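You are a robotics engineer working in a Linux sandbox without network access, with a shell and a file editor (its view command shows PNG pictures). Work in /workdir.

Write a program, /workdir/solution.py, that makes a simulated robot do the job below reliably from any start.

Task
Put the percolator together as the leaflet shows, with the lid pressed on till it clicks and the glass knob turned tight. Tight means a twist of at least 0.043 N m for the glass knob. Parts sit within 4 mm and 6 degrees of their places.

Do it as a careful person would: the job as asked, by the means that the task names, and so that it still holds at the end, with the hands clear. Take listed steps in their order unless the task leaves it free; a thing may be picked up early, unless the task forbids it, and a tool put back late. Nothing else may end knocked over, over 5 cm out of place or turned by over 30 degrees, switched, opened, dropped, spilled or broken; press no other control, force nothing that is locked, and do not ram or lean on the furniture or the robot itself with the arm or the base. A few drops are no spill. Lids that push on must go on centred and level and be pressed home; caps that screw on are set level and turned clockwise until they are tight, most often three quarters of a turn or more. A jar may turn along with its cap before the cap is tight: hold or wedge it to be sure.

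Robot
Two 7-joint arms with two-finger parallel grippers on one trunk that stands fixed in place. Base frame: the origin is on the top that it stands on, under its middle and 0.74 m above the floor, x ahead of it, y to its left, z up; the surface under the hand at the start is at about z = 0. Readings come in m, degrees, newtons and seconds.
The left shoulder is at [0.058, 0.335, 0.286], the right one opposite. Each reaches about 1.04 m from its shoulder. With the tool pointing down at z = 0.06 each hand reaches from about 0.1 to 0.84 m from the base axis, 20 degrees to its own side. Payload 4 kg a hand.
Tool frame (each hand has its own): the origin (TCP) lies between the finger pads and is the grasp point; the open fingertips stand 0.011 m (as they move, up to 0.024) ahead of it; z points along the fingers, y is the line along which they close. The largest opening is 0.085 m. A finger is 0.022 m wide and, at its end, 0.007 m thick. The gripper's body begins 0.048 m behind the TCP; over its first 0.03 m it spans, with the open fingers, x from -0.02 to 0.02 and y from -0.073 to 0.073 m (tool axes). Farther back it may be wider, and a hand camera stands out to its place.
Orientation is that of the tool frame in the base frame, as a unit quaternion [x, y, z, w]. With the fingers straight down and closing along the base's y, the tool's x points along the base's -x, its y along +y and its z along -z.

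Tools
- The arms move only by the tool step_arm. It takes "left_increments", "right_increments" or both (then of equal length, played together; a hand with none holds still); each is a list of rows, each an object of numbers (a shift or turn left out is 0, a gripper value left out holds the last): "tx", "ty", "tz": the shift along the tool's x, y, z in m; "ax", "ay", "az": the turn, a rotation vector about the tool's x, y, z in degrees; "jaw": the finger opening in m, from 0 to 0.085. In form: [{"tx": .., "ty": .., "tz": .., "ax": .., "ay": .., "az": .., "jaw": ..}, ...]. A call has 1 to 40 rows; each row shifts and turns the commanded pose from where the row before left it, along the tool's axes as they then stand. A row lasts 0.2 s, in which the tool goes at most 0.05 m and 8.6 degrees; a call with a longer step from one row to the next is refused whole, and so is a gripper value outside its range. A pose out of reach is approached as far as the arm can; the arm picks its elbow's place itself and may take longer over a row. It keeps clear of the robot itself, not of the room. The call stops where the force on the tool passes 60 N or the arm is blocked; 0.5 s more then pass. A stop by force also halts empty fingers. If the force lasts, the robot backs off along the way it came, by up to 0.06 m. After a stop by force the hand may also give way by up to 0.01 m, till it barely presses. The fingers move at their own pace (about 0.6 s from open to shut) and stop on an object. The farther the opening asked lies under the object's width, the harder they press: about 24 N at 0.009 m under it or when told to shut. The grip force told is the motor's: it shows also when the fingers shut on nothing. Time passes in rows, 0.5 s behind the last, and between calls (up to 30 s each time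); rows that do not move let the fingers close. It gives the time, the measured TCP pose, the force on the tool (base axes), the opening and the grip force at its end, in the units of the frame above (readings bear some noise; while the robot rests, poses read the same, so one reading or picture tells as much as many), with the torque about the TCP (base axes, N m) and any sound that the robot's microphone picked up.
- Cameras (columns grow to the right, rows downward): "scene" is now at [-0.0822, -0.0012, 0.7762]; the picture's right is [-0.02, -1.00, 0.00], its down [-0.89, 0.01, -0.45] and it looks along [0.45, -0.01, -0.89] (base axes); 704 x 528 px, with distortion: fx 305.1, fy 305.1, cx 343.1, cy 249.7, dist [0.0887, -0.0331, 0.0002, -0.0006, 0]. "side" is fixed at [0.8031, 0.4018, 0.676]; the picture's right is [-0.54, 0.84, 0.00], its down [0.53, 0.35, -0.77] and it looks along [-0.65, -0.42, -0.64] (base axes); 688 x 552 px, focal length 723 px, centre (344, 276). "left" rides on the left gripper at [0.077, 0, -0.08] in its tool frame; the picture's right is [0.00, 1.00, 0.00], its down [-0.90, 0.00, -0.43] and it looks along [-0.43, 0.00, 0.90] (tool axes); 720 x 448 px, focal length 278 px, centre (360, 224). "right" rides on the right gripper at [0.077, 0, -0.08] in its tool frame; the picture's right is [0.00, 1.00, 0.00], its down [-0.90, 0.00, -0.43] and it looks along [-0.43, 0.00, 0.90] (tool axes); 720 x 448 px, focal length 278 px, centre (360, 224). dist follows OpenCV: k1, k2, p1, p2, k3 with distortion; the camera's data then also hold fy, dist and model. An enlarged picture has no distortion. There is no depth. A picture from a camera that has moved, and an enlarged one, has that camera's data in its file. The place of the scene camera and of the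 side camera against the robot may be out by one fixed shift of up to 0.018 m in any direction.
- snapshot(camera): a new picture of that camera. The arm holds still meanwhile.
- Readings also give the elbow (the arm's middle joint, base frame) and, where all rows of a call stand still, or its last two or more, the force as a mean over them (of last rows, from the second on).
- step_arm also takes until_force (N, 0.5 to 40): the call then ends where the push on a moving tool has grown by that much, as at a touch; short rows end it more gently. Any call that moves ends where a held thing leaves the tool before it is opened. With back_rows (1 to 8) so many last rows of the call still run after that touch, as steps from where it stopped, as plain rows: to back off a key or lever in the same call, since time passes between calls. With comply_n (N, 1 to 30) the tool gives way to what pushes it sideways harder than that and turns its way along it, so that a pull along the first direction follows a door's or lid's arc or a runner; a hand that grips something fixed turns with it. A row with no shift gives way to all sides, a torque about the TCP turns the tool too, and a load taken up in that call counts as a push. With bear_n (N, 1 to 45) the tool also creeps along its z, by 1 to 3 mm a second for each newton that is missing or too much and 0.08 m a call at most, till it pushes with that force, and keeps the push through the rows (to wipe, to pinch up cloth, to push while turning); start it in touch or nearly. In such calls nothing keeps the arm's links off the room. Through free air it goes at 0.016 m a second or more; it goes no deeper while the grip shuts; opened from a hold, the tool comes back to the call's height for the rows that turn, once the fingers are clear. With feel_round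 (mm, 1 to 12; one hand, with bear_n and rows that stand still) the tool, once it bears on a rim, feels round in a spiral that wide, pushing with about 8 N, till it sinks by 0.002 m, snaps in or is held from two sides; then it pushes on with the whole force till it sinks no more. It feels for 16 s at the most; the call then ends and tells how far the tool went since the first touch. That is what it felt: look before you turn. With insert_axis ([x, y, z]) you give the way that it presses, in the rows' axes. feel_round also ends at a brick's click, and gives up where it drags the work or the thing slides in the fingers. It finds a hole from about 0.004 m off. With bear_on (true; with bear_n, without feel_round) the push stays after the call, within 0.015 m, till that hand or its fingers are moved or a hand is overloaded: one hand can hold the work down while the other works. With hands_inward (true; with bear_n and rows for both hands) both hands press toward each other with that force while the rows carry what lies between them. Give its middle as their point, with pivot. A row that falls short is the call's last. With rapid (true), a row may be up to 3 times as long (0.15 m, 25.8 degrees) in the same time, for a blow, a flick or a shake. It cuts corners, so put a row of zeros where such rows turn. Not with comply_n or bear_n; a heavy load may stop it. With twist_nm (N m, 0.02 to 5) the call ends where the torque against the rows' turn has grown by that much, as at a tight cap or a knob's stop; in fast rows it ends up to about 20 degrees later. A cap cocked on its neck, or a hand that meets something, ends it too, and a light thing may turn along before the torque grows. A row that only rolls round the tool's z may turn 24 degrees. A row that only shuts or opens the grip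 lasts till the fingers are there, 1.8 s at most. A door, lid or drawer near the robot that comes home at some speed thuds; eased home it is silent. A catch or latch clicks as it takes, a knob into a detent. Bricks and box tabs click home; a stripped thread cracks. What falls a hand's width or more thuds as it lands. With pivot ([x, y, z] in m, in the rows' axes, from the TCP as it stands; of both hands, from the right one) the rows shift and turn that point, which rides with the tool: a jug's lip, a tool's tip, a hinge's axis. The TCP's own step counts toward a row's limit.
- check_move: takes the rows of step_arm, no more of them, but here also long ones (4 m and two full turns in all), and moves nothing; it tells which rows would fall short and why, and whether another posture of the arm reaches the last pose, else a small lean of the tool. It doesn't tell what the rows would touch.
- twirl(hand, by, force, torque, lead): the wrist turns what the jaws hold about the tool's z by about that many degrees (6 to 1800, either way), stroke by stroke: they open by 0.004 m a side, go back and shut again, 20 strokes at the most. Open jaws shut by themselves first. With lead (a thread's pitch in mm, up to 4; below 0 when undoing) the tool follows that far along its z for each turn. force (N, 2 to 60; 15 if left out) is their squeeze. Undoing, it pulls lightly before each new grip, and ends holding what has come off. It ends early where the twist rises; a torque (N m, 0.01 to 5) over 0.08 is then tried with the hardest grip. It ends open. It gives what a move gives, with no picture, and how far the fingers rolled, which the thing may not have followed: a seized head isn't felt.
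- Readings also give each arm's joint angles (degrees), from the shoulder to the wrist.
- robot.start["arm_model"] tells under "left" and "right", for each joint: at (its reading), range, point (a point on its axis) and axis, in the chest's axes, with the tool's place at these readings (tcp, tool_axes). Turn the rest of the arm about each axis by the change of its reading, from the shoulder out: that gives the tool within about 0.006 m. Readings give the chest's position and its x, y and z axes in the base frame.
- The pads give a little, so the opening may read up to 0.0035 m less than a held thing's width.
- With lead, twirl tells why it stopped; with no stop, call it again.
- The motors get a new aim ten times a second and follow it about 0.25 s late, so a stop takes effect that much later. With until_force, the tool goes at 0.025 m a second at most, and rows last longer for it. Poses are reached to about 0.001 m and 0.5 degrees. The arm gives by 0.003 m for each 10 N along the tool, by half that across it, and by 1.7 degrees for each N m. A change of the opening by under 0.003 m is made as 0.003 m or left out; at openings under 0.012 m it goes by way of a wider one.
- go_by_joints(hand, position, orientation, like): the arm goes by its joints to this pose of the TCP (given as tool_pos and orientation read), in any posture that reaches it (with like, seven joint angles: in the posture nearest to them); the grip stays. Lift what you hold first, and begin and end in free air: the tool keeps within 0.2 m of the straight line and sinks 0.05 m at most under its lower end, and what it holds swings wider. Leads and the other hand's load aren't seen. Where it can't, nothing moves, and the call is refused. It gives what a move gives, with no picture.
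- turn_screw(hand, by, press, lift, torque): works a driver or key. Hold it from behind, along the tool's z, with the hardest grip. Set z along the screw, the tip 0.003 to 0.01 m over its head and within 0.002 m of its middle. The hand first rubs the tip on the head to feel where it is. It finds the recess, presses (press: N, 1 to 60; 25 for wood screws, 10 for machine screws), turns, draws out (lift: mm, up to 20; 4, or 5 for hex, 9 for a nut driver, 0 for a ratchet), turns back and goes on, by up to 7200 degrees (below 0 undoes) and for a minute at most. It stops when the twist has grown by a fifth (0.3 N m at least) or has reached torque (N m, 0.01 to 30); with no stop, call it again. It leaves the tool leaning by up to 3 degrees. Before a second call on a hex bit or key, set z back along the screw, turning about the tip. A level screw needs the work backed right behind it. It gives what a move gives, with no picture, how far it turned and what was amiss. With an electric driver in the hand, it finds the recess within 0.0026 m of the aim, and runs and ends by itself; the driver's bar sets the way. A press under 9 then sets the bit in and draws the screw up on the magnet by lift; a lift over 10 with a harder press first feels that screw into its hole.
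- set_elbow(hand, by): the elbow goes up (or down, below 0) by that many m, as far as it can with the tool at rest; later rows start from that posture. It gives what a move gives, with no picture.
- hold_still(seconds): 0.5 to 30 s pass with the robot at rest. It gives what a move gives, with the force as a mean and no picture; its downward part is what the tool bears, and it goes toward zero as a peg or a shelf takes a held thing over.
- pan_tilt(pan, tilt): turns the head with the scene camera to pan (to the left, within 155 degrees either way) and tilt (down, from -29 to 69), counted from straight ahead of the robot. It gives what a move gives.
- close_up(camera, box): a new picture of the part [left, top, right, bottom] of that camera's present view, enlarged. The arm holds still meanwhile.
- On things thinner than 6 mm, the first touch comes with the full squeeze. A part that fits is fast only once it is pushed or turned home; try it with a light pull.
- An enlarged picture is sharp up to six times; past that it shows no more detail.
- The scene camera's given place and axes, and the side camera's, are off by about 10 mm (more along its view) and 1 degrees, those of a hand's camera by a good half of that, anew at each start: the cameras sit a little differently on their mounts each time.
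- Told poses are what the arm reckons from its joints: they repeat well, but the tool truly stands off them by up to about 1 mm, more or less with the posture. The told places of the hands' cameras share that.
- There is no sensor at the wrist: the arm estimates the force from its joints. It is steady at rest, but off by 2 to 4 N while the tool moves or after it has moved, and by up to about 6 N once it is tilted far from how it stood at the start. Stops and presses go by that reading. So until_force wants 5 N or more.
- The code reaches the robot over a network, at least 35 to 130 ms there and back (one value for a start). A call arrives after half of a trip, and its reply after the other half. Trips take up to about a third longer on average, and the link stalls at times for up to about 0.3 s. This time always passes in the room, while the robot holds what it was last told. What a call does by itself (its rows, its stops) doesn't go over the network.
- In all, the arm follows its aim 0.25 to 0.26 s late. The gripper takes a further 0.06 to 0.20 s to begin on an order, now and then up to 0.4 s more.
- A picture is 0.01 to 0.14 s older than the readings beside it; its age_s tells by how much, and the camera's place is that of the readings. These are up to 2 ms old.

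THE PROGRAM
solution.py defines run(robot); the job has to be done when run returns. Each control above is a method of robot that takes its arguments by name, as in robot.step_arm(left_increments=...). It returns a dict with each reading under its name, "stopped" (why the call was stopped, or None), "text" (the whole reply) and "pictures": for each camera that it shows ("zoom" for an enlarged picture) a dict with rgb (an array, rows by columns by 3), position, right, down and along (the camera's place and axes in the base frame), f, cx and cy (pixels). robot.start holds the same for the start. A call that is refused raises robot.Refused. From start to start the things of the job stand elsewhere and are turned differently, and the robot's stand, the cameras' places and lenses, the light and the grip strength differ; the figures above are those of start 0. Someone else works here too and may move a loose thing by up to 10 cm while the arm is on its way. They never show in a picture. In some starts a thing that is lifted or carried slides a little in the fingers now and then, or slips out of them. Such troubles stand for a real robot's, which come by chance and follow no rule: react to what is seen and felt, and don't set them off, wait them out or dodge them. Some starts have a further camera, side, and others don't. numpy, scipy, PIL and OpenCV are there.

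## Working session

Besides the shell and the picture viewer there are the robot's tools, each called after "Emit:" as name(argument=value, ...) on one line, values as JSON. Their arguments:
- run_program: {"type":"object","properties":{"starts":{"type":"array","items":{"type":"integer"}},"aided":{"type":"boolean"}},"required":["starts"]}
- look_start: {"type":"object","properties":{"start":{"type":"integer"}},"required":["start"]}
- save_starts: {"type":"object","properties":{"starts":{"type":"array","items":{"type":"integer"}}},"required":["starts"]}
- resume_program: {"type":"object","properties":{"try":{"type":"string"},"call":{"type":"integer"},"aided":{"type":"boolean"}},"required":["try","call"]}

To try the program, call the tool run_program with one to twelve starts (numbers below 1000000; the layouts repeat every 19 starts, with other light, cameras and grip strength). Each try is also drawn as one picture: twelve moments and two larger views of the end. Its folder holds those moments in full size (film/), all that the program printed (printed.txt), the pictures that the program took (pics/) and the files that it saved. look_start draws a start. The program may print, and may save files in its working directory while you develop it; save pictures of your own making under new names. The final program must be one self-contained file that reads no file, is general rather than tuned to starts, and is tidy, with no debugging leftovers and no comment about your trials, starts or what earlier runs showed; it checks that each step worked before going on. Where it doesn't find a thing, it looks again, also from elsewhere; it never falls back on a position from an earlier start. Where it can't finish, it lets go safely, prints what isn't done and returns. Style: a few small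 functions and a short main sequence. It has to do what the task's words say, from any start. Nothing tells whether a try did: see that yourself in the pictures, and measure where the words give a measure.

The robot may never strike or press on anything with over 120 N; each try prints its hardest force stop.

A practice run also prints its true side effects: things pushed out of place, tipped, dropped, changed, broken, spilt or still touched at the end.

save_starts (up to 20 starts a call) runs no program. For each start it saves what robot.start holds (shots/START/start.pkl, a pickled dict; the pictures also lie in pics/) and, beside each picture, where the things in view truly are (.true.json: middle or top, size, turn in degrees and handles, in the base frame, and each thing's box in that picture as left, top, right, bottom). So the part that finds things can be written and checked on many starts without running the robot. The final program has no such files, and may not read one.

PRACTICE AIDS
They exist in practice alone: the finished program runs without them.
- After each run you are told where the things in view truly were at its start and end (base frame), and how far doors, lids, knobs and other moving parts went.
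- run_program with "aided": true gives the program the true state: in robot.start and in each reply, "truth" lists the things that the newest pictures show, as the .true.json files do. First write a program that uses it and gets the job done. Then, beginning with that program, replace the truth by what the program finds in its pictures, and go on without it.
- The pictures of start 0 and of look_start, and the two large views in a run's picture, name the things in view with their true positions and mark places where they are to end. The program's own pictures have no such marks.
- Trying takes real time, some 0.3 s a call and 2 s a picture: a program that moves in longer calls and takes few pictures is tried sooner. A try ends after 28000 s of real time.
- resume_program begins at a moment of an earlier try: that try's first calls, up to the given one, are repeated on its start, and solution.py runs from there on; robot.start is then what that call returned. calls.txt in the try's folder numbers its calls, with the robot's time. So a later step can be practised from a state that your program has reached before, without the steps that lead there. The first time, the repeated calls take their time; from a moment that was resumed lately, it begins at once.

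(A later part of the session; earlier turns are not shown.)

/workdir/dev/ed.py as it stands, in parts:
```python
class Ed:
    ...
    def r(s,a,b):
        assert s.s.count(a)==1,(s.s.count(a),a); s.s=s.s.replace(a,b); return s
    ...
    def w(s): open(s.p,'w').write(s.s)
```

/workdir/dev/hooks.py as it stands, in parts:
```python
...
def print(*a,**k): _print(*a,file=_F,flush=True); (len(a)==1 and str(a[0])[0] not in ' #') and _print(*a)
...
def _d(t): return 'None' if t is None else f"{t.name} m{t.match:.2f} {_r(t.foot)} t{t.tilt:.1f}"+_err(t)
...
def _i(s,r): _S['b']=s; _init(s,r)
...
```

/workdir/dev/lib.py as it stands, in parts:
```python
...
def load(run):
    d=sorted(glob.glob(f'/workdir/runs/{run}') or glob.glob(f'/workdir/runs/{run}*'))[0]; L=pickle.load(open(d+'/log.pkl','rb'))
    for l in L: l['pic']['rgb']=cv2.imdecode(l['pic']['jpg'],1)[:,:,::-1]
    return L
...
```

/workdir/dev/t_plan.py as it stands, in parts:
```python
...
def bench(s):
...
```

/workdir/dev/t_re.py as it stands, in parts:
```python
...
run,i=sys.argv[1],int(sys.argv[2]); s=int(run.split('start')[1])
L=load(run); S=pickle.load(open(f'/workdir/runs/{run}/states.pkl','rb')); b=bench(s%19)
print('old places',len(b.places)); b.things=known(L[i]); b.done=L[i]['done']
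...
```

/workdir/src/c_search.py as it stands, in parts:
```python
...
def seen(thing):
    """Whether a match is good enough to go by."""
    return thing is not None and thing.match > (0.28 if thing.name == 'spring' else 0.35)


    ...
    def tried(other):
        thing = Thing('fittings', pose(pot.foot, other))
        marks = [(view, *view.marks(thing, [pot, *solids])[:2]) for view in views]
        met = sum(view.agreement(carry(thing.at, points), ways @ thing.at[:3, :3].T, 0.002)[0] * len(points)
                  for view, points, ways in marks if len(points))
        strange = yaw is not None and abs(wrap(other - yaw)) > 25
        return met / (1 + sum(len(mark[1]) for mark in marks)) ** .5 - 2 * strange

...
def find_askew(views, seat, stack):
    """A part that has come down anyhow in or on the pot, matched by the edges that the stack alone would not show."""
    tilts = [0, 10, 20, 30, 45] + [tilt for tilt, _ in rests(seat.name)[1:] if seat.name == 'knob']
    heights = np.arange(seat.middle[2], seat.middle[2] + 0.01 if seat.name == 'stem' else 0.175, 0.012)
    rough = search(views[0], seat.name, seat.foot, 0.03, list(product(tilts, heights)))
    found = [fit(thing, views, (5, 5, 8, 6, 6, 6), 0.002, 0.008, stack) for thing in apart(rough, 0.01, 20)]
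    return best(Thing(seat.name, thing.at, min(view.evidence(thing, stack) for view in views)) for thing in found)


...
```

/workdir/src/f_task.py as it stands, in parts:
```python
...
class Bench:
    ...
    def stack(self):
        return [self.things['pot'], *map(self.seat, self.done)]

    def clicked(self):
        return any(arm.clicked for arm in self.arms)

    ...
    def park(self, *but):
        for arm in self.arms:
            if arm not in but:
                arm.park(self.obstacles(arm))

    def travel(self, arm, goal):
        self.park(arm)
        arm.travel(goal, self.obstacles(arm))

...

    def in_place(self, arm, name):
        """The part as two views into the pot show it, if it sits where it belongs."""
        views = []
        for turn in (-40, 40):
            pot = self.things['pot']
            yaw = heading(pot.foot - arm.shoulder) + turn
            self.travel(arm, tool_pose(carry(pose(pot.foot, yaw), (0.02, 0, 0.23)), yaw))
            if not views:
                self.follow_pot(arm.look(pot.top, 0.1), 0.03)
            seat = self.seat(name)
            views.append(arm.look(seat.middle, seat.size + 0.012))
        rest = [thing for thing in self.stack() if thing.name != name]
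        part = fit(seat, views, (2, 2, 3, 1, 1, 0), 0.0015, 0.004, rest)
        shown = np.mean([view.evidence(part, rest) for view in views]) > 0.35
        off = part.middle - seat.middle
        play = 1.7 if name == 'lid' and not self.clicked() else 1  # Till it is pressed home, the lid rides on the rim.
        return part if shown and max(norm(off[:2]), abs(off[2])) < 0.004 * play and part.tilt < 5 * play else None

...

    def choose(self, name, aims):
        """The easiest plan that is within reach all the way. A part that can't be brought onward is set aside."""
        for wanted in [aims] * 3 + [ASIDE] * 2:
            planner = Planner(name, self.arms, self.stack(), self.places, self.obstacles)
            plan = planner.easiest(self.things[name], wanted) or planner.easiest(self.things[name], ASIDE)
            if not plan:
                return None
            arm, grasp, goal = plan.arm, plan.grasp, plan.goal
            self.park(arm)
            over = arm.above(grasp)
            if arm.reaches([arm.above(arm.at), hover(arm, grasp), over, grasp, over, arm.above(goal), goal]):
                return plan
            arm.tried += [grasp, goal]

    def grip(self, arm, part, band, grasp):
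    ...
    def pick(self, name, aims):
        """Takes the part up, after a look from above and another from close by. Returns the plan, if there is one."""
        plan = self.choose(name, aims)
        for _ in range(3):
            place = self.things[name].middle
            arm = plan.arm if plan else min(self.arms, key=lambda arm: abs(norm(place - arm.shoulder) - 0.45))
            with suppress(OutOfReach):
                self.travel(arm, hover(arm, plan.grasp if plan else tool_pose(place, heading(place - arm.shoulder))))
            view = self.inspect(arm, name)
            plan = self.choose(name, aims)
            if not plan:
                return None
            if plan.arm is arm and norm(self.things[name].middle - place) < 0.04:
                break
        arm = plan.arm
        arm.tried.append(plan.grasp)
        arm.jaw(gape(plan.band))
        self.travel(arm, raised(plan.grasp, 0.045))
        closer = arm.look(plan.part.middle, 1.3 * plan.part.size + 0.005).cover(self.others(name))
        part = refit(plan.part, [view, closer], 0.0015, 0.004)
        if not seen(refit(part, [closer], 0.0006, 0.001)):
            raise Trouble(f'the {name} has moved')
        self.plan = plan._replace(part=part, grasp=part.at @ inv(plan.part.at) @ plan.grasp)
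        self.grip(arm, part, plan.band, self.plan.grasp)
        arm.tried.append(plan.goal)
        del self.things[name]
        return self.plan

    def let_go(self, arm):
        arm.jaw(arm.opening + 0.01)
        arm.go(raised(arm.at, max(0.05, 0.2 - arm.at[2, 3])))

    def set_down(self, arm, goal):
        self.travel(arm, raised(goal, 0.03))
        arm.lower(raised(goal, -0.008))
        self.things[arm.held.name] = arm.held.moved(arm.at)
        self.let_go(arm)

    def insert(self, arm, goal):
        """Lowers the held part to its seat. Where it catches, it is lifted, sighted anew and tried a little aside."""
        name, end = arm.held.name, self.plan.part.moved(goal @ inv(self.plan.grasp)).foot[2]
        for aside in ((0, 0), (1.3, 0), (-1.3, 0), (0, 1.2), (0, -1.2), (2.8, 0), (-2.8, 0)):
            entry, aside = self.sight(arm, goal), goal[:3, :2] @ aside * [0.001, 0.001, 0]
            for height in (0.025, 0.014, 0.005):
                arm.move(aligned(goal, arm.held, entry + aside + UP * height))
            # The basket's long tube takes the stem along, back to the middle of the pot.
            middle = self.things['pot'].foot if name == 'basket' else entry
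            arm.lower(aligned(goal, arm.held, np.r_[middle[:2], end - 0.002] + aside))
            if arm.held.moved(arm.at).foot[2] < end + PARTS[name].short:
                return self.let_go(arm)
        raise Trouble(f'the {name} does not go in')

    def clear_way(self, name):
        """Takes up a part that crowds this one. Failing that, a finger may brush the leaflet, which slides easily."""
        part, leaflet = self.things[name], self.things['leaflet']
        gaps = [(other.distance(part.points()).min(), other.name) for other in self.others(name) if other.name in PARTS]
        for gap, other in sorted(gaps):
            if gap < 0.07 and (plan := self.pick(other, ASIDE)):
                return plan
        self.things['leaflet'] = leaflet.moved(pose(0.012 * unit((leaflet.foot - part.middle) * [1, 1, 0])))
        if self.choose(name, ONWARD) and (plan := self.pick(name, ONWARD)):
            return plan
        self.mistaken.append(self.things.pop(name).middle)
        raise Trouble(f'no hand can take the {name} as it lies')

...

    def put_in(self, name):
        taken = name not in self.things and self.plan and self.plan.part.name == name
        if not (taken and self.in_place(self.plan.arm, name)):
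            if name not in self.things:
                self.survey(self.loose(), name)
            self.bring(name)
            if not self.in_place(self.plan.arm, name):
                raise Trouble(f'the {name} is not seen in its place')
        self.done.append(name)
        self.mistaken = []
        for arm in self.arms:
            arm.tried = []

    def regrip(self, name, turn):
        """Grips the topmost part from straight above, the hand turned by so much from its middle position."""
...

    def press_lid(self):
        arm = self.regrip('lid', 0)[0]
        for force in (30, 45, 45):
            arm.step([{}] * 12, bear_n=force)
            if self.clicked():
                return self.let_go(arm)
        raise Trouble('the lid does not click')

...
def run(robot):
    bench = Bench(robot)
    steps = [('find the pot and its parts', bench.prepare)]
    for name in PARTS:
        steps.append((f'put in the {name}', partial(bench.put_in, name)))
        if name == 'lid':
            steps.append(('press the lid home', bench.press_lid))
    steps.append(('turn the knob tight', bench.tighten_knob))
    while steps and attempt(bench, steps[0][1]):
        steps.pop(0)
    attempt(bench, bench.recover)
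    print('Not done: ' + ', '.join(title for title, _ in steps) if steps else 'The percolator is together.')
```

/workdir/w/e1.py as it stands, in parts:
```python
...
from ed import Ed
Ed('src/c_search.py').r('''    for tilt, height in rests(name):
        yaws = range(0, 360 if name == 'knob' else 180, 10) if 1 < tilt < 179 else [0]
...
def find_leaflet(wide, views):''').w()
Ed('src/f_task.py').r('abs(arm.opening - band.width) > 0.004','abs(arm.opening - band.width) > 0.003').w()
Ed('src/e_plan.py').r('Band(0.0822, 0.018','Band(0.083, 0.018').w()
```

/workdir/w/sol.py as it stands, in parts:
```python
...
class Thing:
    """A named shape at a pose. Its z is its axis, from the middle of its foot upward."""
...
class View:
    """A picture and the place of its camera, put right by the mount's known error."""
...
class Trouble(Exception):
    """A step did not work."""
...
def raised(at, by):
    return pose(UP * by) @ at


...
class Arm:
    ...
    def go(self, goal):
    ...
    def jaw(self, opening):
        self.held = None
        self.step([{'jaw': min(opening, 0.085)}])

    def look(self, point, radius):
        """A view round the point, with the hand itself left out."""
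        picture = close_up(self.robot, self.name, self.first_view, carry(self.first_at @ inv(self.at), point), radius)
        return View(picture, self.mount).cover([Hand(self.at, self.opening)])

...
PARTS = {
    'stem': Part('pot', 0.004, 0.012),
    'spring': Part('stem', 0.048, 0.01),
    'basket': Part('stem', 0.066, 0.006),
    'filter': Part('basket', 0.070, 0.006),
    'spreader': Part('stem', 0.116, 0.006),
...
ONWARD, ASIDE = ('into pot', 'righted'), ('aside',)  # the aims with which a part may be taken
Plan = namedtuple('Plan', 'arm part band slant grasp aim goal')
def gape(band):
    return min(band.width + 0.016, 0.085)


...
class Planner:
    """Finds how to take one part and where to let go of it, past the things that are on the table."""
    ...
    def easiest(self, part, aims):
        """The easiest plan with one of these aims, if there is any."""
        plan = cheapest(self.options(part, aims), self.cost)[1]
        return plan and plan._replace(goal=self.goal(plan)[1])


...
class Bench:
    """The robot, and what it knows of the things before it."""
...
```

```bash
cd /workdir && cat dev/hooks.py dev/sabotage.py dev/build.sh dev/t_as.py; tail -60 runs/029_start108/dev.txt
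```

```text
# ==== DEV HOOKS ====
import pickle as _pk, time as _tm
_F=open('dev.txt','w');_print=print
def print(*a,**k): _print(*a,file=_F,flush=True); (len(a)==1 and str(a[0])[0] not in ' #') and _print(*a)
_LOG=[];_J=[];_T={};_S={}
_N={'stem':'pump stem','spring':'basket spring','basket':'coffee basket','filter':'filter disc','spreader':'spreader plate','lid':'percolator lid','knob':'glass knob','pot':'percolator pot'}
def _r(v,k=1e3,n=1): return (np.asarray(v,float)*k).round(n).tolist()
def _err(t):
    x=_T.get(_N.get(t.name))
    if not x: return ''
    c=np.array(x['centre'])
    if t.name=='pot': a=np.radians(x['yaw']); c=c-0.0175*np.array([np.cos(a),np.sin(a),0])
    return f" err{_r(t.middle-c)} tt{x['tilt']}"
def _d(t): return 'None' if t is None else f"{t.name} m{t.match:.2f} {_r(t.foot)} t{t.tilt:.1f}"+_err(t)
class _Robot:
    def __init__(s,r): s.r=r; s.start=r.start; s.Refused=r.Refused; s.n=0; s.t=0
    def __getattr__(s,k):
        def f(**a):
            s.n+=1; r=getattr(s.r,k)(**a)
            if 'truth' in r and r['pictures']:
                for t in r['truth']: _T[t['name']]=t
            if k=='check_move' and 'short' in r['text']: print('   CHECK',r['text'][:200])
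            if 't' in r:
                s.t=r['t']; _S['last']=r
                n=[l for l in r['text'].split('head pan')[1].split('\n')[1:] if l and 'so far' not in l]
                if n: print(f'   [{s.n}] NOTE',[l[:90] for l in n])
                for l in r['text'].split('\n'):
                    if 'out of reach' in l: print(f'   [{s.n}] SHORT',l[:6],l[50:190])
                _J.append(r['left_joint angles']+r['right_joint angles'])
                if k=='go_by_joints': print(f'   [{s.n}] UNWIND',a['hand'],_J[-2][7*(a['hand']=='right'):][:7] if len(_J)>1 else '',r[a['hand']+'_joint angles'])
                for h in ('left','right'):
                    e=r[h+'_elbow']
                    if e[2]<0.3 or abs(e[1])>0.68: print('   ELBOW',h,e,r[h+'_joint angles'])
            for c,p in r.get('pictures',{}).items():
                q={x:y for x,y in p.items() if x!='rgb'}; q['jpg']=cv2.imencode('.jpg',p['rgb'][:,:,::-1],[1,96,cv2.IMWRITE_JPEG_SAMPLING_FACTOR,cv2.IMWRITE_JPEG_SAMPLING_FACTOR_444])[1]
                _LOG.append(dict(call=s.n,cam=a.get('camera'),pic=q,truth=r.get('truth'),name=_S.get('where'),
                    arms={x.name:(x.at,x.opening,x.mount,x.held and (x.held.name,x.held.at)) for x in _S['b'].arms},things={k:t.at for k,t in _S['b'].things.items()},done=list(_S['b'].done)))
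            return r
        return f
def _wrap(cls,name,after):
    f=getattr(cls,name)
    def g(s,*a,**k):
        _S['where']=name; n=_S['r'].n
        if name in ('put_in','press_lid','tighten_knob','prepare'): print(f'## {name} {a} call {n} t {_S["r"].t:.0f} pic {len(_LOG)}'); _save()
        pre=s.held if cls is Arm else None
        r=f(s,*a,**k); m=after(s,a,r,pre)
        if m: print(f' {name}[{len(_LOG)-1}]',m)
        return r
    setattr(cls,name,g)
def _save():
    b=_S['b']; _S.setdefault('states',{})[_S['r'].n]=dict(things={k:t.at for k,t in b.things.items()},done=list(b.done),places=list(b.places),drift=b.drift.copy(),mounts=[a.mount for a in b.arms])
_no=lambda s,a,r,p:None
for _k in ('put_in','press_lid','tighten_knob'): _wrap(Bench,_k,_no)
_wrap(Bench,'prepare',lambda s,a,r,p:f'drift {_r(s.drift)}')
_wrap(Bench,'survey',lambda s,a,r,p:''.join('\n      '+_d(t) for t in s.things.values()))
_wrap(Bench,'calibrate',lambda s,a,r,p:f'{a[0].name} {_r(a[0].mount[:3,3])} {_r(Rotation.from_matrix(a[0].mount[:3,:3]).as_rotvec(degrees=True),1,2)} res {_S.get("res")} '+_d(s.things['pot']))
_ls=least_squares
def least_squares(*a,**k):
    r=_ls(*a,**k); _S['res']=round(abs(r.fun).max()*1e3,2); return r
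_wrap(Bench,'inspect',lambda s,a,r,p:_d(s.things[a[1]]))
_wrap(Bench,'choose',lambda s,a,r,p:'NONE' if not r else f"{r.arm.name} grasp {_r(attitude(r.grasp),1,0)} goal {_r(r.goal[:3,3],1e3,0)} {_r(attitude(r.goal),1,0)} {r.aim} band {BANDS[a[0]].index(r.band)}")
_wrap(Bench,'grip',lambda s,a,r,p:_d(a[1])+f' w {a[0].opening} off {_r(a[0].at[:3,3]-a[3][:3,3])}')
_wrap(Bench,'sight',lambda s,a,r,p:f"{_r(r)} rel pot {_r((r-s.things['pot'].foot)[:2])} m{_S['fit'].match:.2f}"+_err(s.things['pot']))
_wrap(Bench,'in_place',lambda s,a,r,p:f"{'ok' if r else 'NO'} rel {_r(_S['fit'].middle-s.seat(a[1]).middle)} ev {_S['ev'][-2:]} "+_d(_S['fit']))
_wrap(Bench,'follow_pot',lambda s,a,r,p:(f"moved {r} yaw {heading(s.things['fittings'].at[:,0]):.1f} m{s.things['fittings'].match:.2f} true {[_T.get(_N[k],{}).get('yaw') for k in ('pot','lid','knob')]} z {s.plan.arm.at[2,3]:.4f} Mz {_S['last'][s.plan.arm.name+'_moment'][2]}" if r is None or r>0.005 or 'knob' in s.done else None) if s.plan else None)
_wrap(Arm,'check_grip',lambda s,a,r,p:f"shift {_r(s.held.middle-p.middle)} turn {angle(s.held.axis,p.axis):.1f} "+_d(s.held.moved(s.at)))
_wrap(Arm,'lower',lambda s,a,r,p:(f"off {_r(s.at[:3,3]-a[0][:3,3])} foot {s.held.moved(s.at).foot[2]*1e3:.1f} F {_S['last'][s.name+'_ft_force']}" if s.held else None))
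_fit=fit
def fit(*a,**k):
    _S['fit']=_fit(*a,**k); return _S['fit']
_ev=View.evidence
def _e(s,*a):
    r=_ev(s,*a); _S.setdefault('ev',[]).append(round(float(r),2)); return r
View.evidence=_e
_best=best
def best(x):
    r=_best(x)
    if r: _S['fit']=r
    return r
_init=Bench.__init__
def _i(s,r): _S['b']=s; _init(s,r)
Bench.__init__=_i
_run=run
def run(robot):
    _S['r']=_Robot(robot)
    try: _run(_S['r'])
    finally:
        _pk.dump(_LOG,open('log.pkl','wb')); _pk.dump(_S.get('states'),open('states.pkl','wb')); print('   JOINTS',np.min(_J,0).round(),np.max(_J,0).round()); np.save('joints.npy',_J); print('calls',_S['r'].n,'t',_S['r'].t)


# ==== practice only: let go of parts while tilted, to exercise the recovery ====
import os as _os
_start=int(_os.getcwd().split('start')[-1]) if 'start' in _os.getcwd() else 0
_rng=np.random.default_rng(_start)
_todo=[{'stem':(0.03,35),'filter':(0.14,60)},{'spring':(0.1,20),'basket':(0.07,65)},{'stem':(0.1,15),'knob':(0.1,40)},{'spring':(0.15,0),'basket':(0.14,40),'spreader':(0.15,0),'knob':(0.15,0)}][_start%4]
_pick=Bench.pick
def _p(s,name,aims):
    plan=_pick(s,name,aims)
    if plan and name in _todo:
        up,lean=_todo.pop(name); arm=plan.arm
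        arm.go(raised(arm.at,max(up,0.16)))
        goal=tool_pose(arm.at[:3,3]+[0.05,0,0],heading(arm.at[:3,3]-arm.shoulder),lean)
        with suppress(OutOfReach):
            arm.go(goal); arm.lower(raised(goal,up-max(up,0.16)))
        arm.lost=arm.held.moved(arm.at); arm.jaw(0.085); arm.step([{}]*5); arm.tried=[]
        raise Trouble(f'TEST: dropped the {name}')
    return plan
Bench.pick=_p
#!/bin/bash
cd /workdir; if [ "$1" = final ]; then cat src/*.py > solution.py; else cat src/*.py dev/hooks.py $1 > solution.py; fi; python3 -c "import ast;ast.parse(open('solution.py').read())"; wc -l solution.py
from lib import *
def case(run,i,name,L=None):
    L=L or load(run); vs=[view(L[i-1]),view(L[i])]; K=known(L[i]); pot=K['pot']
    seat=lambda n:Thing(n,pose(pot.foot+UP*PARTS[n].seat)); stack=[pot]+[seat(n) for n in L[i]['done'] if n!=name]
    t0=time.time(); t=find_askew(vs,seat(name),stack); tr=truth(L[i],name)
    print(run,i,name,t and f'm{t.match:.2f} tilt {t.tilt:.1f} rel {((t.middle-seat(name).middle)*1e3).round(1)}',tr and (tr['tilt'],((t.middle-tr['centre'])*1e3).round(1)),f'{time.time()-t0:.0f}s',flush=True)
    return [crop(v,[t],seat(name).middle,seat(name).size+0.014,330) for v in vs]
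if __name__=='__main__':
    ims=[]
    for c in eval(sys.argv[1]): ims+=case(*c)
    while len(ims)%4: ims.append(0*ims[0])
    cv2.imwrite('/workdir/w/a.png',np.vstack([np.hstack(ims[i:i+4]) for i in range(0,len(ims),4)]))
 sight[80] [293.6, -41.6, 146.0] rel pot [0.0, -0.0] m0.96 err[0.4, -0.5, -0.5] tt0
   [236] NOTE ['stopped in row 2 (right hand): the held thing left the tool; the commanded pose is now the']
the lid left the fingers
## put_in ('lid',) call 238 t 385 pic 81
 in_place[83] ok rel [1.2, 0.7, 5.0] ev [0.66, 0.46] lid m0.63 [296.8, -38.2, 127.0] t2.4 err[-0.4, -1.8, 1.0] tt8
## press_lid () call 243 t 393 pic 84
 in_place[86] ok rel [0.9, 0.7, 4.6] ev [0.67, 0.47] lid m0.68 [296.5, -38.4, 126.6] t2.7 err[-0.8, -2.0, 0.6] tt8
 grip[86] lid m0.00 [296.2, -39.0, 122.0] t0.0 err[-0.8, -2.0, -4.0] tt8 w 0.0304 off [-0.6, 1.0, 2.0]
the lid does not click
## press_lid () call 262 t 428 pic 87
 in_place[89] ok rel [1.7, 0.8, 4.1] ev [0.64, 0.49] lid m0.68 [296.2, -36.9, 126.1] t3.3 err[-0.2, -1.6, 1.1] tt8
 grip[89] lid m0.00 [295.8, -37.6, 122.0] t0.0 err[-0.2, -1.6, -3.0] tt8 w 0.0304 off [-0.4, 0.4, 1.4]
the lid does not click
## press_lid () call 281 t 462 pic 90
 in_place[92] ok rel [1.7, 0.8, 4.2] ev [0.64, 0.56] lid m0.69 [296.2, -34.9, 126.2] t3.0 err[-0.2, -1.5, 1.2] tt7
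 grip[92] lid m0.00 [295.8, -35.5, 122.0] t0.0 err[-0.2, -1.5, -3.0] tt7 w 0.0304 off [0.1, 0.5, 1.3]
the lid does not click
## press_lid () call 300 t 495 pic 93
 in_place[95] ok rel [1.4, 0.4, 4.1] ev [0.64, 0.53] lid m0.68 [296.5, -34.2, 126.1] t2.9 err[0.1, -1.8, 1.1] tt7
 grip[95] lid m0.00 [296.1, -34.8, 122.0] t0.0 err[0.1, -1.8, -3.0] tt7 w 0.0304 off [-0.1, 0.0, 1.1]
the lid does not click
   [320] UNWIND right [-55.5, -1.9, -29.8, 96.5, -0.8, 85.1, 25.8] [-27.3, -2.4, -2.9, 97.2, -0.1, 85.1, 24.3]
## press_lid () call 320 t 531 pic 96
 in_place[98] ok rel [1.7, 0.9, 4.4] ev [0.66, 0.57] lid m0.70 [297.0, -33.2, 126.4] t2.8 err[-0.3, -1.8, 1.4] tt7
 grip[98] lid m0.00 [296.7, -33.8, 122.0] t0.0 err[-0.3, -1.8, -3.0] tt7 w 0.0304 off [0.3, 0.4, 1.4]
the lid does not click
## press_lid () call 339 t 566 pic 99
 in_place[101] ok rel [1.4, 0.8, 3.3] ev [0.6, 0.55] lid m0.67 [297.1, -33.3, 125.3] t2.6 err[-0.2, -1.8, 0.3] tt7
 grip[101] lid m0.00 [296.8, -33.8, 122.0] t0.0 err[-0.2, -1.8, -3.0] tt7 w 0.0304 off [-0.5, -0.2, 1.2]
the lid does not click
## press_lid () call 358 t 601 pic 102
 in_place[104] ok rel [1.4, 0.6, 3.6] ev [0.66, 0.5] lid m0.68 [297.1, -33.6, 125.6] t3.0 err[-0.3, -2.2, 0.6] tt7
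 grip[104] lid m0.00 [296.7, -34.2, 122.0] t0.0 err[-0.3, -2.2, -3.0] tt7 w 0.0304 off [0.3, 0.6, 1.2]
the lid does not click
## press_lid () call 377 t 636 pic 105
 in_place[107] ok rel [1.6, 0.7, 4.0] ev [0.66, 0.55] lid m0.69 [298.0, -33.2, 126.1] t3.0 err[-0.5, -1.8, 1.0] tt7
 grip[107] lid m0.00 [297.5, -33.8, 122.0] t0.0 err[-0.5, -1.8, -3.0] tt7 w 0.0304 off [-0.6, 0.3, 1.0]
the lid does not click
   [397] UNWIND right [-56.7, -1.7, -30.4, 96.5, -1.4, 85.1, 26.2] [-27.6, -2.4, -3.0, 97.2, -0.3, 85.1, 24.5]
## press_lid () call 397 t 674 pic 108
 in_place[110] ok rel [1.6, 0.9, 3.7] ev [0.65, 0.51] lid m0.67 [298.1, -31.9, 125.8] t3.0 err[-0.4, -1.5, 0.7] tt7
 grip[110] lid m0.00 [297.6, -32.5, 122.0] t0.0 err[-0.4, -1.5, -3.0] tt7 w 0.0304 off [-0.7, 0.1, 1.2]
the lid does not click
## press_lid () call 416 t 707 pic 111
 in_place[113] ok rel [1.6, 0.9, 4.2] ev [0.62, 0.57] lid m0.69 [298.0, -31.7, 126.2] t2.9 err[-0.4, -1.2, 1.2] tt7
 grip[113] lid m0.00 [297.6, -32.2, 122.0] t0.0 err[-0.4, -1.2, -3.0] tt7 w 0.0304 off [-0.3, 1.2, 1.2]
the lid does not click
## press_lid () call 435 t 740 pic 114
 in_place[116] ok rel [1.7, 0.9, 3.9] ev [0.67, 0.46] lid m0.66 [296.7, -31.5, 126.0] t3.1 err[0.2, -2.0, 0.9] tt7
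 grip[116] lid m0.00 [296.2, -32.0, 122.0] t0.0 err[0.2, -2.0, -3.0] tt7 w 0.0304 off [0.4, 0.2, 1.2]
the lid does not click
## press_lid () call 454 t 776 pic 117
 in_place[119] ok rel [1.6, 0.8, 3.9] ev [0.66, 0.52] lid m0.68 [297.2, -31.1, 125.9] t3.0 err[-0.2, -1.8, 0.9] tt7
 grip[119] lid m0.00 [296.8, -31.8, 122.0] t0.0 err[-0.2, -1.8, -3.0] tt7 w 0.0304 off [-0.6, 0.1, 1.2]
the lid does not click
   [474] UNWIND right [-55.7, -1.7, -30.2, 96.3, -1.0, 85.3, 25.7] [-25.9, -2.3, -1.9, 97.2, 0.2, 85.1, 24.0]
Not done: press the lid home, put in the knob, turn the knob tight
   JOINTS [ -68.   -3.  -78.   61.   -1.   44. -108.  -57.   -3.  -75.   49.   -1.
   31. -109.] [ 58.  58.  16. 120.  35.  90. 135.  66.  62.   7. 123.  41.  90. 141.]
calls 474 t 813.9
```

```bash
cd /workdir && cp -r src w/src_029 && python3 - <<'E'
import sys; sys.path.insert(0,'dev')
from ed import Ed
e=Ed('src/f_task.py')
e.r('''    def in_place(self, arm, name):
        """The part as two views into the pot show it, if it sits where it belongs."""
        views = []
''','''    def look_in(self, arm, name, radius):
        """Two views into the pot, round the place where the part belongs."""
        views = []
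''').r('''            seat = self.seat(name)
            views.append(arm.look(seat.middle, seat.size + 0.012))
        rest = [thing for thing in self.stack() if thing.name != name]
''','''            views.append(arm.look(self.seat(name).middle, radius))
        return views

    def in_place(self, arm, name):
        """The part as it is seen in the pot, if it sits where it belongs."""
        views = self.look_in(arm, name, Thing(name).size + 0.012)
        seat, rest = self.seat(name), [thing for thing in self.stack() if thing.name != name]
''').r('''    def choose(self, name, aims):''','''    def choose(self, part, aims):''').r('''            planner = Planner(name, self.arms, self.stack(), self.places, self.obstacles)
            plan = planner.easiest(self.things[name], wanted) or planner.easiest(self.things[name], ASIDE)
''','''            planner = Planner(part.name, self.arms, self.stack(), self.places, self.obstacles)
            plan = planner.easiest(part, wanted) or planner.easiest(part, ASIDE)
''').r('''        plan = self.choose(name, aims)
        for _ in range(3):''','''        plan = self.choose(self.things[name], aims)
        for _ in range(3):''').r('''            plan = self.choose(name, aims)
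            if not plan:''','''            plan = self.choose(self.things[name], aims)
            if not plan:''').r('''if self.choose(name, ONWARD) and''','''if self.choose(part, ONWARD) and''').r('''    def put_in(self, name):
        taken = name not in self.things and self.plan and self.plan.part.name == name
        if not (taken and self.in_place(self.plan.arm, name)):
            if name not in self.things:
''','''    def take_out(self, name):
        """Sets the part down on the table, if it is seen lying askew in or on the pot."""
        if name == 'lid' and self.clicked():
            return
        views = self.look_in(self.plan.arm, name, max(Thing(name).size + 0.012, 0.055))
        part = find_askew(views, self.seat(name), self.stack())
        if seen(part) and (plan := self.choose(part, ('aside', 'righted'))):
            self.plan, arm = plan, plan.arm
            arm.tried.append(plan.grasp)
            arm.jaw(gape(plan.band))
            self.travel(arm, raised(plan.grasp, 0.045))
            self.grip(arm, plan.part, plan.band, plan.grasp)
            self.set_down(arm, plan.goal)
            self.fallen.add(name)
            self.park()

    def put_in(self, name):
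        self.done = [other for other in self.done if other != name]
        taken = name not in self.things and self.plan and self.plan.part.name == name
        if not (taken and self.in_place(self.plan.arm, name)):
            if taken:
                self.take_out(name)
            if name not in self.things:
''').r('''    def press_lid(self):
        arm = self.regrip('lid', 0)[0]
''','''    def press_lid(self):
        """Puts the lid on and presses it home. If it doesn't click, it is taken off for another go."""
        self.put_in('lid')
        arm = self.regrip('lid', 0)[0]
''').r('''                return self.let_go(arm)
        raise Trouble('the lid does not click')''','''                return self.let_go(arm)
        self.let_go(arm)
        self.take_out(self.done.pop())
        raise Trouble('the lid does not click')''').r('''    for name in PARTS:
        steps.append((f'put in the {name}', partial(bench.put_in, name)))
        if name == 'lid':
            steps.append(('press the lid home', bench.press_lid))
    steps.append(('turn the knob tight', bench.tighten_knob))
''','''    steps += [(f'put in the {name}', partial(bench.put_in, name)) for name in list(PARTS)[:5]]
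    steps += [('press the lid on', bench.press_lid), ('set the knob on', partial(bench.put_in, 'knob')),
              ('turn the knob tight', bench.tighten_knob)]
''').w()
Ed('src/c_search.py').r("seat.foot, 0.03, list(product","seat.foot, 0.036, list(product").w()
Ed('dev/hooks.py').r("BANDS[a[0]].index","BANDS[a[0].name].index").r("_fit=fit\n","""_fa=find_askew
def find_askew(*a):
    t=_tm.time(); r=_fa(*a); print(f' askew[{len(_LOG)-1}]',_d(r),f'{_tm.time()-t:.0f}s'); return r
_fit=fit
""").w()
E
ls dev; cat dev/resume*.py 2>/dev/null; sed -n 228,246p runs/029_start108/calls.txt; tail -40 runs/029_start139/dev.txt | cut -c1-200
```

```text
build.sh
cal0.py
cal1.py
ed.py
fk.py
hb.py
hooks.py
lib.py
mk_knob.py
mkset.py
prof.py
prof2.py
sabotage.py
sets.py
t1.py
t_as.py
t_blob.py
t_blob2.py
t_blob3.py
t_cal.py
t_cal2.py
t_cal3.py
t_cal4.py
t_cal5.py
t_closer.py
t_coil.py
t_crop.py
t_cue.py
t_cue2.py
t_drift.py
t_fit.py
t_flip.py
t_h.py
t_halo.py
t_k.py
t_k2.py
t_k3.py
t_leaf.py
t_leaf2.py
t_leaf3.py
t_leaf4.py
t_ly2.py
t_ly3.py
t_ly4.py
t_lying.py
t_lying_cases.py
t_mc.py
t_places.py
t_plan.py
t_re.py
t_scene.py
t_seen.py
t_show.py
t_size.py
t_small.py
t_spot.py
t_spr.py
t_spr2.py
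t_w.py
t_x.py
t_yaw.py
v1.py
x0.py
x1.py
x2.py
228 368.5 s close_up
229 369.5 s step_arm
230 370.9 s step_arm
231 372.1 s step_arm
232 374.6 s step_arm
233 377.8 s step_arm
234 377.9 s close_up
235 379.1 s close_up
236 380.5 s step_arm
237 382.5 s step_arm
238 385.4 s step_arm
239 388.3 s step_arm
240 388.4 s close_up
241 389.9 s close_up
242 393.0 s step_arm
243 393.1 s close_up
244 396.9 s step_arm
245 397.0 s close_up
246 398.7 s close_up
 choose[115] right grasp [15.0, -0.0, 0.0] goal [535.0, 25.0, 179.0] [30.0, 0.0, -0.0] into pot band 0
 grip[116] knob m0.41 [598.7, -199.5, -2.0] t0.0 err[-1.3, 0.5, -2.4] tt92 w 0.0364 off [0.2, -0.1, -0.3]
 check_grip[118] shift [0.0, 0.0, 0.0] turn 0.0 knob m0.41 [491.4, -0.7, 175.2] t0.1 err[-0.6, -0.8, -3.2] tt92
 sight[118] [534.9, 24.4, 150.0] rel pot [-0.0, -0.0] m0.86 err[-0.4, -1.4, -0.5] tt0
 lower[118] off [-0.5, 0.1, 4.1] foot 146.1 F [-2.7, 0.2, 8.1]
 in_place[121] NO rel [0.4, 0.5, 4.3] ev [0.37, 0.23] knob m0.31 [534.8, 24.9, 148.3] t0.3 err[0.9, -0.1, -0.1] tt90
the knob is not seen in its place
## put_in ('knob',) call 426 t 709 pic 122
 in_place[124] NO rel [0.4, 0.2, 4.2] ev [0.39, 0.28] knob m0.32 [534.8, 24.8, 148.2] t0.5 err[0.8, -0.1, -0.2] tt90
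the knob is nowhere to be seen
## put_in ('knob',) call 488 t 803 pic 164
 in_place[166] NO rel [-0.6, 0.5, 2.7] ev [0.41, 0.24] knob m0.30 [533.6, 24.6, 146.7] t1.6 err[-0.2, -0.0, -1.7] tt90
the knob is nowhere to be seen
## put_in ('knob',) call 550 t 894 pic 206
 in_place[208] NO rel [-1.0, 0.4, 2.1] ev [0.42, 0.22] knob m0.31 [533.5, 25.2, 146.1] t0.6 err[-0.5, 0.3, -2.3] tt90
the knob is nowhere to be seen
## put_in ('knob',) call 612 t 992 pic 248
 in_place[250] NO rel [-0.8, 0.7, 2.5] ev [0.4, 0.22] knob m0.31 [533.6, 25.1, 146.5] t0.8 err[-0.2, 0.3, -1.9] tt90
the knob is nowhere to be seen
## put_in ('knob',) call 674 t 1086 pic 290
 in_place[292] NO rel [-0.0, 0.3, 3.3] ev [0.4, 0.25] knob m0.31 [534.5, 24.6, 147.4] t1.4 err[0.4, -0.0, -1.1] tt90
   [682] UNWIND right [-61.6, -1.5, -35.8, 96.0, -0.9, 85.4, 26.0] [-32.6, -2.1, -8.0, 97.0, -0.2, 85.1, 24.8]
the knob is nowhere to be seen
## put_in ('knob',) call 737 t 1186 pic 332
 in_place[334] NO rel [-0.3, 0.4, 3.2] ev [0.43, 0.23] knob m0.31 [533.9, 24.7, 147.3] t1.7 err[0.2, 0.0, -1.2] tt90
the knob is nowhere to be seen
## put_in ('knob',) call 799 t 1276 pic 374
 in_place[376] NO rel [-0.8, 0.4, 2.3] ev [0.41, 0.22] knob m0.31 [533.8, 24.9, 146.3] t0.8 err[-0.1, 0.1, -2.1] tt90
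the knob is nowhere to be seen
## put_in ('knob',) call 861 t 1363 pic 416
 in_place[418] NO rel [-0.8, 0.5, 2.3] ev [0.39, 0.2] knob m0.30 [533.7, 25.2, 146.3] t0.1 err[-0.3, 0.2, -2.1] tt90
   [869] UNWIND right [-58.8, -1.2, -33.8, 95.9, -0.3, 85.4, 25.1] [-32.2, -2.4, -7.8, 97.2, -0.2, 84.9, 24.5]
the knob is nowhere to be seen
## put_in ('knob',) call 924 t 1457 pic 458
 in_place[460] NO rel [0.6, 0.2, 4.2] ev [0.42, 0.26] knob m0.32 [535.2, 24.7, 148.2] t1.0 err[1.3, -0.1, -0.2] tt90
the knob is nowhere to be seen
Not done: put in the knob, turn the knob tight
   JOINTS [ -58.  -10.  -68.   40.   -8.    3. -105.  -62.  -12.  -73.   33.   -9.
   18. -104.] [ 59.  62.  25. 124.  53.  96. 143.  41.  68.  10. 119.  39.  99. 143.]
calls 986 t 1546.4
```

```bash
cd /workdir && cat > dev/mkresume.py <<'E'
import sys,pickle,base64
# usage: mkresume.py RUN:call:arm:name ...   (state chosen by the nearest tool position at resume)
out={}
for a in sys.argv[1:]:
    run,call,arm,name=a.split(':'); st=pickle.load(open(f'/workdir/runs/{run}/states.pkl','rb'))[int(call)]
    out[int(run.split('start')[1])]=(st,arm,name)
open('/workdir/dev/resume.py','w').write(f'''
import base64 as _b64, os as _os
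_ALL=_pk.loads(_b64.b64decode({base64.b64encode(pickle.dumps(out))!r}))
_ST,_ARM,_NAME=_ALL[int(_os.getcwd().split('start')[-1].split('_')[0].split('/')[0])] if len(_ALL)>1 else list(_ALL.values())[0]
def _i2(s,r):
    pics={{c:r.r.snapshot(camera=c)['pictures'][c] for c in ('left','right')}}
    r.start={{**r.r.hold_still(seconds=0.5),'pictures':pics}}
    _i(s,r)
    s.things={{k:Thing(k,v,1) for k,v in _ST['things'].items()}}; s.done=list(_ST['done']); s.places=_ST['places']; s.drift=_ST['drift']
    for a,m in zip(s.arms,_ST['mounts']): a.mount=m
    s.scene=View(r.r.snapshot(camera='scene')['pictures']['scene'])
    arm=[a for a in s.arms if a.name==_ARM][0]
    s.plan=Plan(arm,Thing(_NAME),None,0,arm.at,None,None)
    s.arms[0].clicked=_NAME=='knob'
Bench.__init__=_i2
Bench.prepare=lambda s:None
_put=Bench.put_in
_before=list(PARTS)[:list(PARTS).index(_NAME)]
Bench.put_in=lambda s,n:None if n in _before else _put(s,n)
if 'lid' in _before: Bench.press_lid=lambda s:None
''')
E
python3 - <<'E'
import pickle
for r in ('029_start108','029_start139'):
    print(list(pickle.load(open(f'/workdir/runs/{r}/states.pkl','rb'))))
E
python3 dev/mkresume.py 029_start108:238:right:lid && dev/build.sh dev/resume.py
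```

```text
[0, 54, 81, 113, 141, 170, 201, 219, 238, 243, 262, 281, 300, 320, 339, 358, 377, 397, 416, 435, 454]
[0, 54, 81, 110, 141, 171, 203, 232, 247, 362, 376, 426, 488, 550, 612, 674, 737, 799, 861, 924]
1579 solution.py
```

Emit:
resume_program(try="029_start108", call=238, aided=true)

```text
start 108: the program ran to its end; ended at 1995 s after 487 calls; force stops 0; side effects: none; picture: runs/030_start108/film.png
truly, at the start (base frame, m): percolator pot middle [0.31, -0.036, 0.065], turned 17.0 degrees; pump stem middle [0.322, 0.132, 0.079], turned 146.0 degrees; basket spring middle [0.265, 0.235, 0.017], turned 16.0 degrees; coffee basket middle [0.201, 0.134, 0.033], turned 45.0 degrees; filter disc middle [0.203, 0.293, 0.016], turned -89.0 degrees; spreader plate middle [0.229, -0.228, 0.015], turned -23.0 degrees; percolator lid middle [0.376, -0.377, 0.02], turned -20.0 degrees; glass knob middle [0.19, -0.384, 0.024], turned 38.0 degrees; percolator leaflet middle [0.558, 0.023, 0.133], turned -89.0 degrees; percolator parts board middle [0.259, 0.231, 0.01], turned -89.0 degrees; percolator lid board middle [0.26, -0.275, 0.004], turned -90.0 degrees
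truly, at the end (base frame, m): 
the lid does not click
the fingers missed the lid
the lid left the fingers
the lid is not where it was seen
the lid is not where it was seen
the lid is nowhere to be seen
the lid is not where it was seen
the lid is nowhere to be seen
no hand can take the lid as it lies
the lid is nowhere to be seen
the lid is not where it was seen
the lid is nowhere to be seen
Not done: press the lid on, set the knob on, turn the knob tight
```

```bash
cd /workdir && cut -c1-220 runs/030_start108/dev.txt | head -120
```

```text
## press_lid () call 0 t 0 pic 0
## put_in ('lid',) call 0 t 0 pic 0
 in_place[2] ok rel [1.3, 0.8, 5.0] ev [0.56, 0.42] lid m0.63 [296.7, -38.8, 127.0] t2.1 err[-0.8, -2.1, 1.0] tt8
 in_place[5] ok rel [1.1, 0.7, 4.9] ev [0.69, 0.48] lid m0.68 [296.6, -38.5, 126.9] t2.8 err[-0.8, -2.1, 0.9] tt8
 grip[5] lid m0.00 [296.2, -39.1, 122.0] t0.0 err[-0.8, -2.1, -4.0] tt8 w 0.0304 off [-0.4, 0.1, 1.6]
 askew[8] lid m0.74 [297.7, -35.8, 126.3] t6.7 err[0.7, -1.1, 1.2] tt7 34s
 choose[8] left grasp [-66.0, -13.0, 6.0] goal [303.0, 300.0, 43.0] [0.0, -10.0, -0.0] aside band 0
 grip[8] lid m0.00 [297.7, -35.8, 126.3] t6.7 err[0.7, -1.1, 1.2] tt7 w 0.0304 off [-0.1, -0.4, 0.2]
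   [40] NOTE ['stopped in row 6 (left hand): the force on the tool changed by as much as was asked; the c']
 lower[8] off [0.7, -0.2, 17.4] foot 9.1 F [1.4, 0.6, -0.6]
the lid does not click
## press_lid () call 44 t 489 pic 9
## put_in ('lid',) call 44 t 489 pic 9
 choose[8] left grasp [-15.0, -10.0, 0.0] goal [298.0, -39.0, 165.0] [0.0, -10.0, -0.0] into pot band 0
 inspect[10] lid m0.69 [299.0, 299.8, 7.8] t0.1 err[-0.0, -0.2, -0.2] tt0
 choose[10] left grasp [-3.0, -10.0, 0.0] goal [298.0, -39.0, 165.0] [-0.0, -10.0, -0.0] into pot band 0
the fingers missed the lid
## press_lid () call 60 t 512 pic 12
## put_in ('lid',) call 60 t 512 pic 12
 choose[11] left grasp [-48.0, -10.0, -0.0] goal [298.0, -39.0, 165.0] [-0.0, -10.0, -0.0] into pot band 0
 inspect[13] lid m0.69 [256.0, 264.6, 7.7] t0.1 err[0.0, -0.4, -0.3] tt0
 choose[13] right grasp [68.0, 0.0, 0.0] goal [294.0, -39.0, 165.0] [30.0, 0.0, -0.0] into pot band 0
 inspect[15] lid m0.73 [256.4, 263.5, 7.8] t0.5 err[0.5, -1.4, -0.2] tt0
 choose[15] right grasp [66.0, -0.0, 0.0] goal [294.0, -39.0, 165.0] [30.0, 0.0, -0.0] into pot band 0
 grip[16] lid m0.90 [256.7, 263.4, 7.8] t0.4 err[0.7, -1.5, -0.2] tt0 w 0.0296 off [0.2, 0.9, 0.5]
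   [79] NOTE ['stopped in row 9 (right hand): the held thing left the tool; the commanded pose is now the']
the lid left the fingers
## press_lid () call 81 t 555 pic 17
## put_in ('lid',) call 81 t 555 pic 17
 choose[16] NONE
the lid is not where it was seen
## press_lid () call 88 t 592 pic 21
## put_in ('lid',) call 88 t 592 pic 21
 in_place[23] NO rel [-0.2, -0.7, -3.3] ev [0.23, 0.12] lid m0.50 [294.3, -40.7, 118.7] t0.6 err[38.1, -305.9, 110.7] tt0
 askew[26] lid m0.15 [295.1, -41.5, 127.5] t30.3 err[45.5, -303.6, 117.6] tt0 28s
 survey[37] 
      leaflet m0.97 [559.9, 24.8, 3.1] t1.9
      pot m0.00 [294.4, -40.2, 0.0] t0.0 err[1.2, -1.1, -0.5] tt0
      fittings m0.43 [294.4, -40.2, 0.0] t0.0
      lid m0.37 [326.8, 14.0, 34.2] t152.8 err[74.7, -256.0, -0.3] tt0
      knob m0.63 [194.3, -386.4, -1.9] t0.0 err[4.3, -2.4, -10.3] tt0
 choose[37] NONE
the lid is not where it was seen
## press_lid () call 119 t 700 pic 42
## put_in ('lid',) call 119 t 700 pic 42
 in_place[44] NO rel [-0.4, -0.9, -3.3] ev [0.27, 0.04] lid m0.52 [294.2, -40.7, 118.7] t0.6 err[38.1, -305.8, 110.7] tt0
 askew[47] lid m0.14 [295.3, -42.3, 128.6] t32.6 err[40.6, -299.9, 118.4] tt0 27s
   [132] UNWIND right [-92.9, 31.0, -109.2, 95.2, 29.5, 95.5, -16.1] [-25.8, -2.4, -1.7, 97.3, 0.0, 85.0, 24.2]
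the lid is nowhere to be seen
## press_lid () call 187 t 920 pic 87
## put_in ('lid',) call 187 t 920 pic 87
 in_place[89] NO rel [-0.8, -0.9, -3.0] ev [0.17, 0.02] lid m0.50 [293.9, -40.8, 119.0] t1.6 err[37.6, -306.1, 111.0] tt0
 askew[92] lid m0.15 [294.8, -41.8, 128.3] t31.4 err[45.5, -303.7, 118.2] tt0 29s
 survey[103] 
      leaflet m0.97 [559.9, 24.7, 3.0] t1.8
      pot m0.00 [294.4, -40.3, 0.0] t0.0 err[1.1, -1.2, -0.5] tt0
      fittings m0.50 [294.4, -40.3, 0.0] t0.0
      lid m0.36 [326.6, 13.5, 33.2] t152.9 err[74.4, -256.6, -1.2] tt0
      knob m0.63 [194.3, -386.4, -1.9] t0.0 err[4.3, -2.4, -10.3] tt0
 choose[103] NONE
the lid is not where it was seen
## press_lid () call 218 t 1030 pic 108
## put_in ('lid',) call 218 t 1030 pic 108
 in_place[110] NO rel [-0.2, -0.5, -3.1] ev [0.27, 0.13] lid m0.50 [294.3, -40.5, 118.9] t0.5 err[38.2, -305.5, 110.9] tt0
 askew[113] lid m0.15 [295.7, -42.3, 129.1] t32.9 err[40.9, -299.8, 118.8] tt0 31s
   [231] UNWIND right [-94.7, 29.3, -107.9, 95.6, 27.8, 93.9, -13.3] [-23.1, -2.4, 0.8, 97.3, 0.3, 85.0, 24.0]
the lid is nowhere to be seen
## press_lid () call 286 t 1278 pic 153
## put_in ('lid',) call 286 t 1278 pic 153
 in_place[155] NO rel [-0.3, -1.3, -2.8] ev [0.15, -0.01] lid m0.45 [294.1, -41.0, 119.2] t1.8 err[37.9, -306.4, 111.2] tt0
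 askew[158] lid m0.16 [295.5, -42.4, 128.3] t32.5 err[40.6, -300.0, 118.1] tt0 40s
 survey[169] 
      leaflet m0.98 [559.8, 24.9, 3.2] t1.9
      pot m0.00 [294.4, -40.1, 0.0] t0.0 err[1.2, -1.0, -0.5] tt0
      fittings m0.33 [294.4, -40.1, 0.0] t0.0
      lid m0.37 [327.9, 13.2, 36.8] t154.0 err[75.6, -256.7, 2.3] tt0
      knob m0.63 [194.3, -386.4, -1.9] t0.0 err[4.3, -2.4, -10.3] tt0
 choose[169] NONE
 inspect[171] lid m0.35 [332.0, -4.5, 38.1] t155.2 err[81.8, -269.0, 3.4] tt0
 choose[171] NONE
 choose[171] NONE
no hand can take the lid as it lies
   [316] UNWIND left [-60.1, -1.8, -34.7, 96.3, -1.1, 85.0, 25.7] [-28.7, -2.4, -4.2, 97.2, -0.2, 85.0, 24.7]
## press_lid () call 316 t 1406 pic 172
## put_in ('lid',) call 316 t 1406 pic 172
 in_place[174] NO rel [-0.3, -0.6, -3.7] ev [0.3, 0.19] lid m0.53 [294.1, -40.8, 118.3] t0.5 err[38.0, -305.9, 110.3] tt0
 askew[177] lid m0.16 [308.1, -38.8, 133.1] t29.9 err[55.4, -297.6, 123.3] tt0 41s
   [329] UNWIND right [-95.7, 29.1, -108.7, 95.8, 27.9, 93.9, -13.4] [-21.2, -2.6, 2.5, 97.3, 0.4, 85.2, 23.9]
the lid is nowhere to be seen
## press_lid () call 384 t 1652 pic 217
## put_in ('lid',) call 384 t 1652 pic 217
 in_place[219] NO rel [-0.0, -0.4, -3.3] ev [0.37, 0.18] lid m0.53 [294.2, -40.6, 118.7] t0.5 err[38.1, -305.7, 110.7] tt0
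 askew[222] lid m0.16 [294.8, -41.6, 128.7] t31.4 err[45.4, -303.6, 118.6] tt0 31s
 survey[233] 
      leaflet m0.97 [559.8, 24.8, 3.1] t1.9
      pot m0.00 [294.5, -40.3, 0.0] t0.0 err[1.2, -1.1, -0.5] tt0
      fittings m0.44 [294.5, -40.3, 0.0] t0.0
      lid m0.37 [325.9, 14.7, 35.5] t151.1 err[73.7, -255.9, 1.3] tt0
      knob m0.63 [194.3, -386.3, -1.8] t0.0 err[4.3, -2.3, -10.2] tt0
 choose[233] NONE
the lid is not where it was seen
## press_lid () call 415 t 1764 pic 238
## put_in ('lid',) call 415 t 1764 pic 238
 in_place[240] NO rel [-0.5, -0.6, -3.1] ev [0.24, 0.08] lid m0.51 [294.0, -40.7, 118.9] t1.3 err[37.8, -305.8, 110.9] tt0
 askew[243] lid m0.15 [294.8, -41.6, 128.5] t31.4 err[45.4, -303.5, 118.4] tt0 30s
   [428] UNWIND right [-95.6, 29.6, -108.7, 95.8, 27.8, 94.1, -13.6] [-25.4, -2.5, -1.0, 97.3, -0.1, 85.1, 24.3]
the lid is nowhere to be seen
Not done: press the lid on, set the knob on, turn the knob tight
   JOINTS [ -60.  -10.  -66.   50.   -4.   28.  -51.  -96.  -10. -109.   47.   -2.
   50.  -61.] [ 48.  37.  16. 134.  31.  98.  41.  57.  64.   4. 116.  41.  96.  26.]
calls 483 t 1995.4
```

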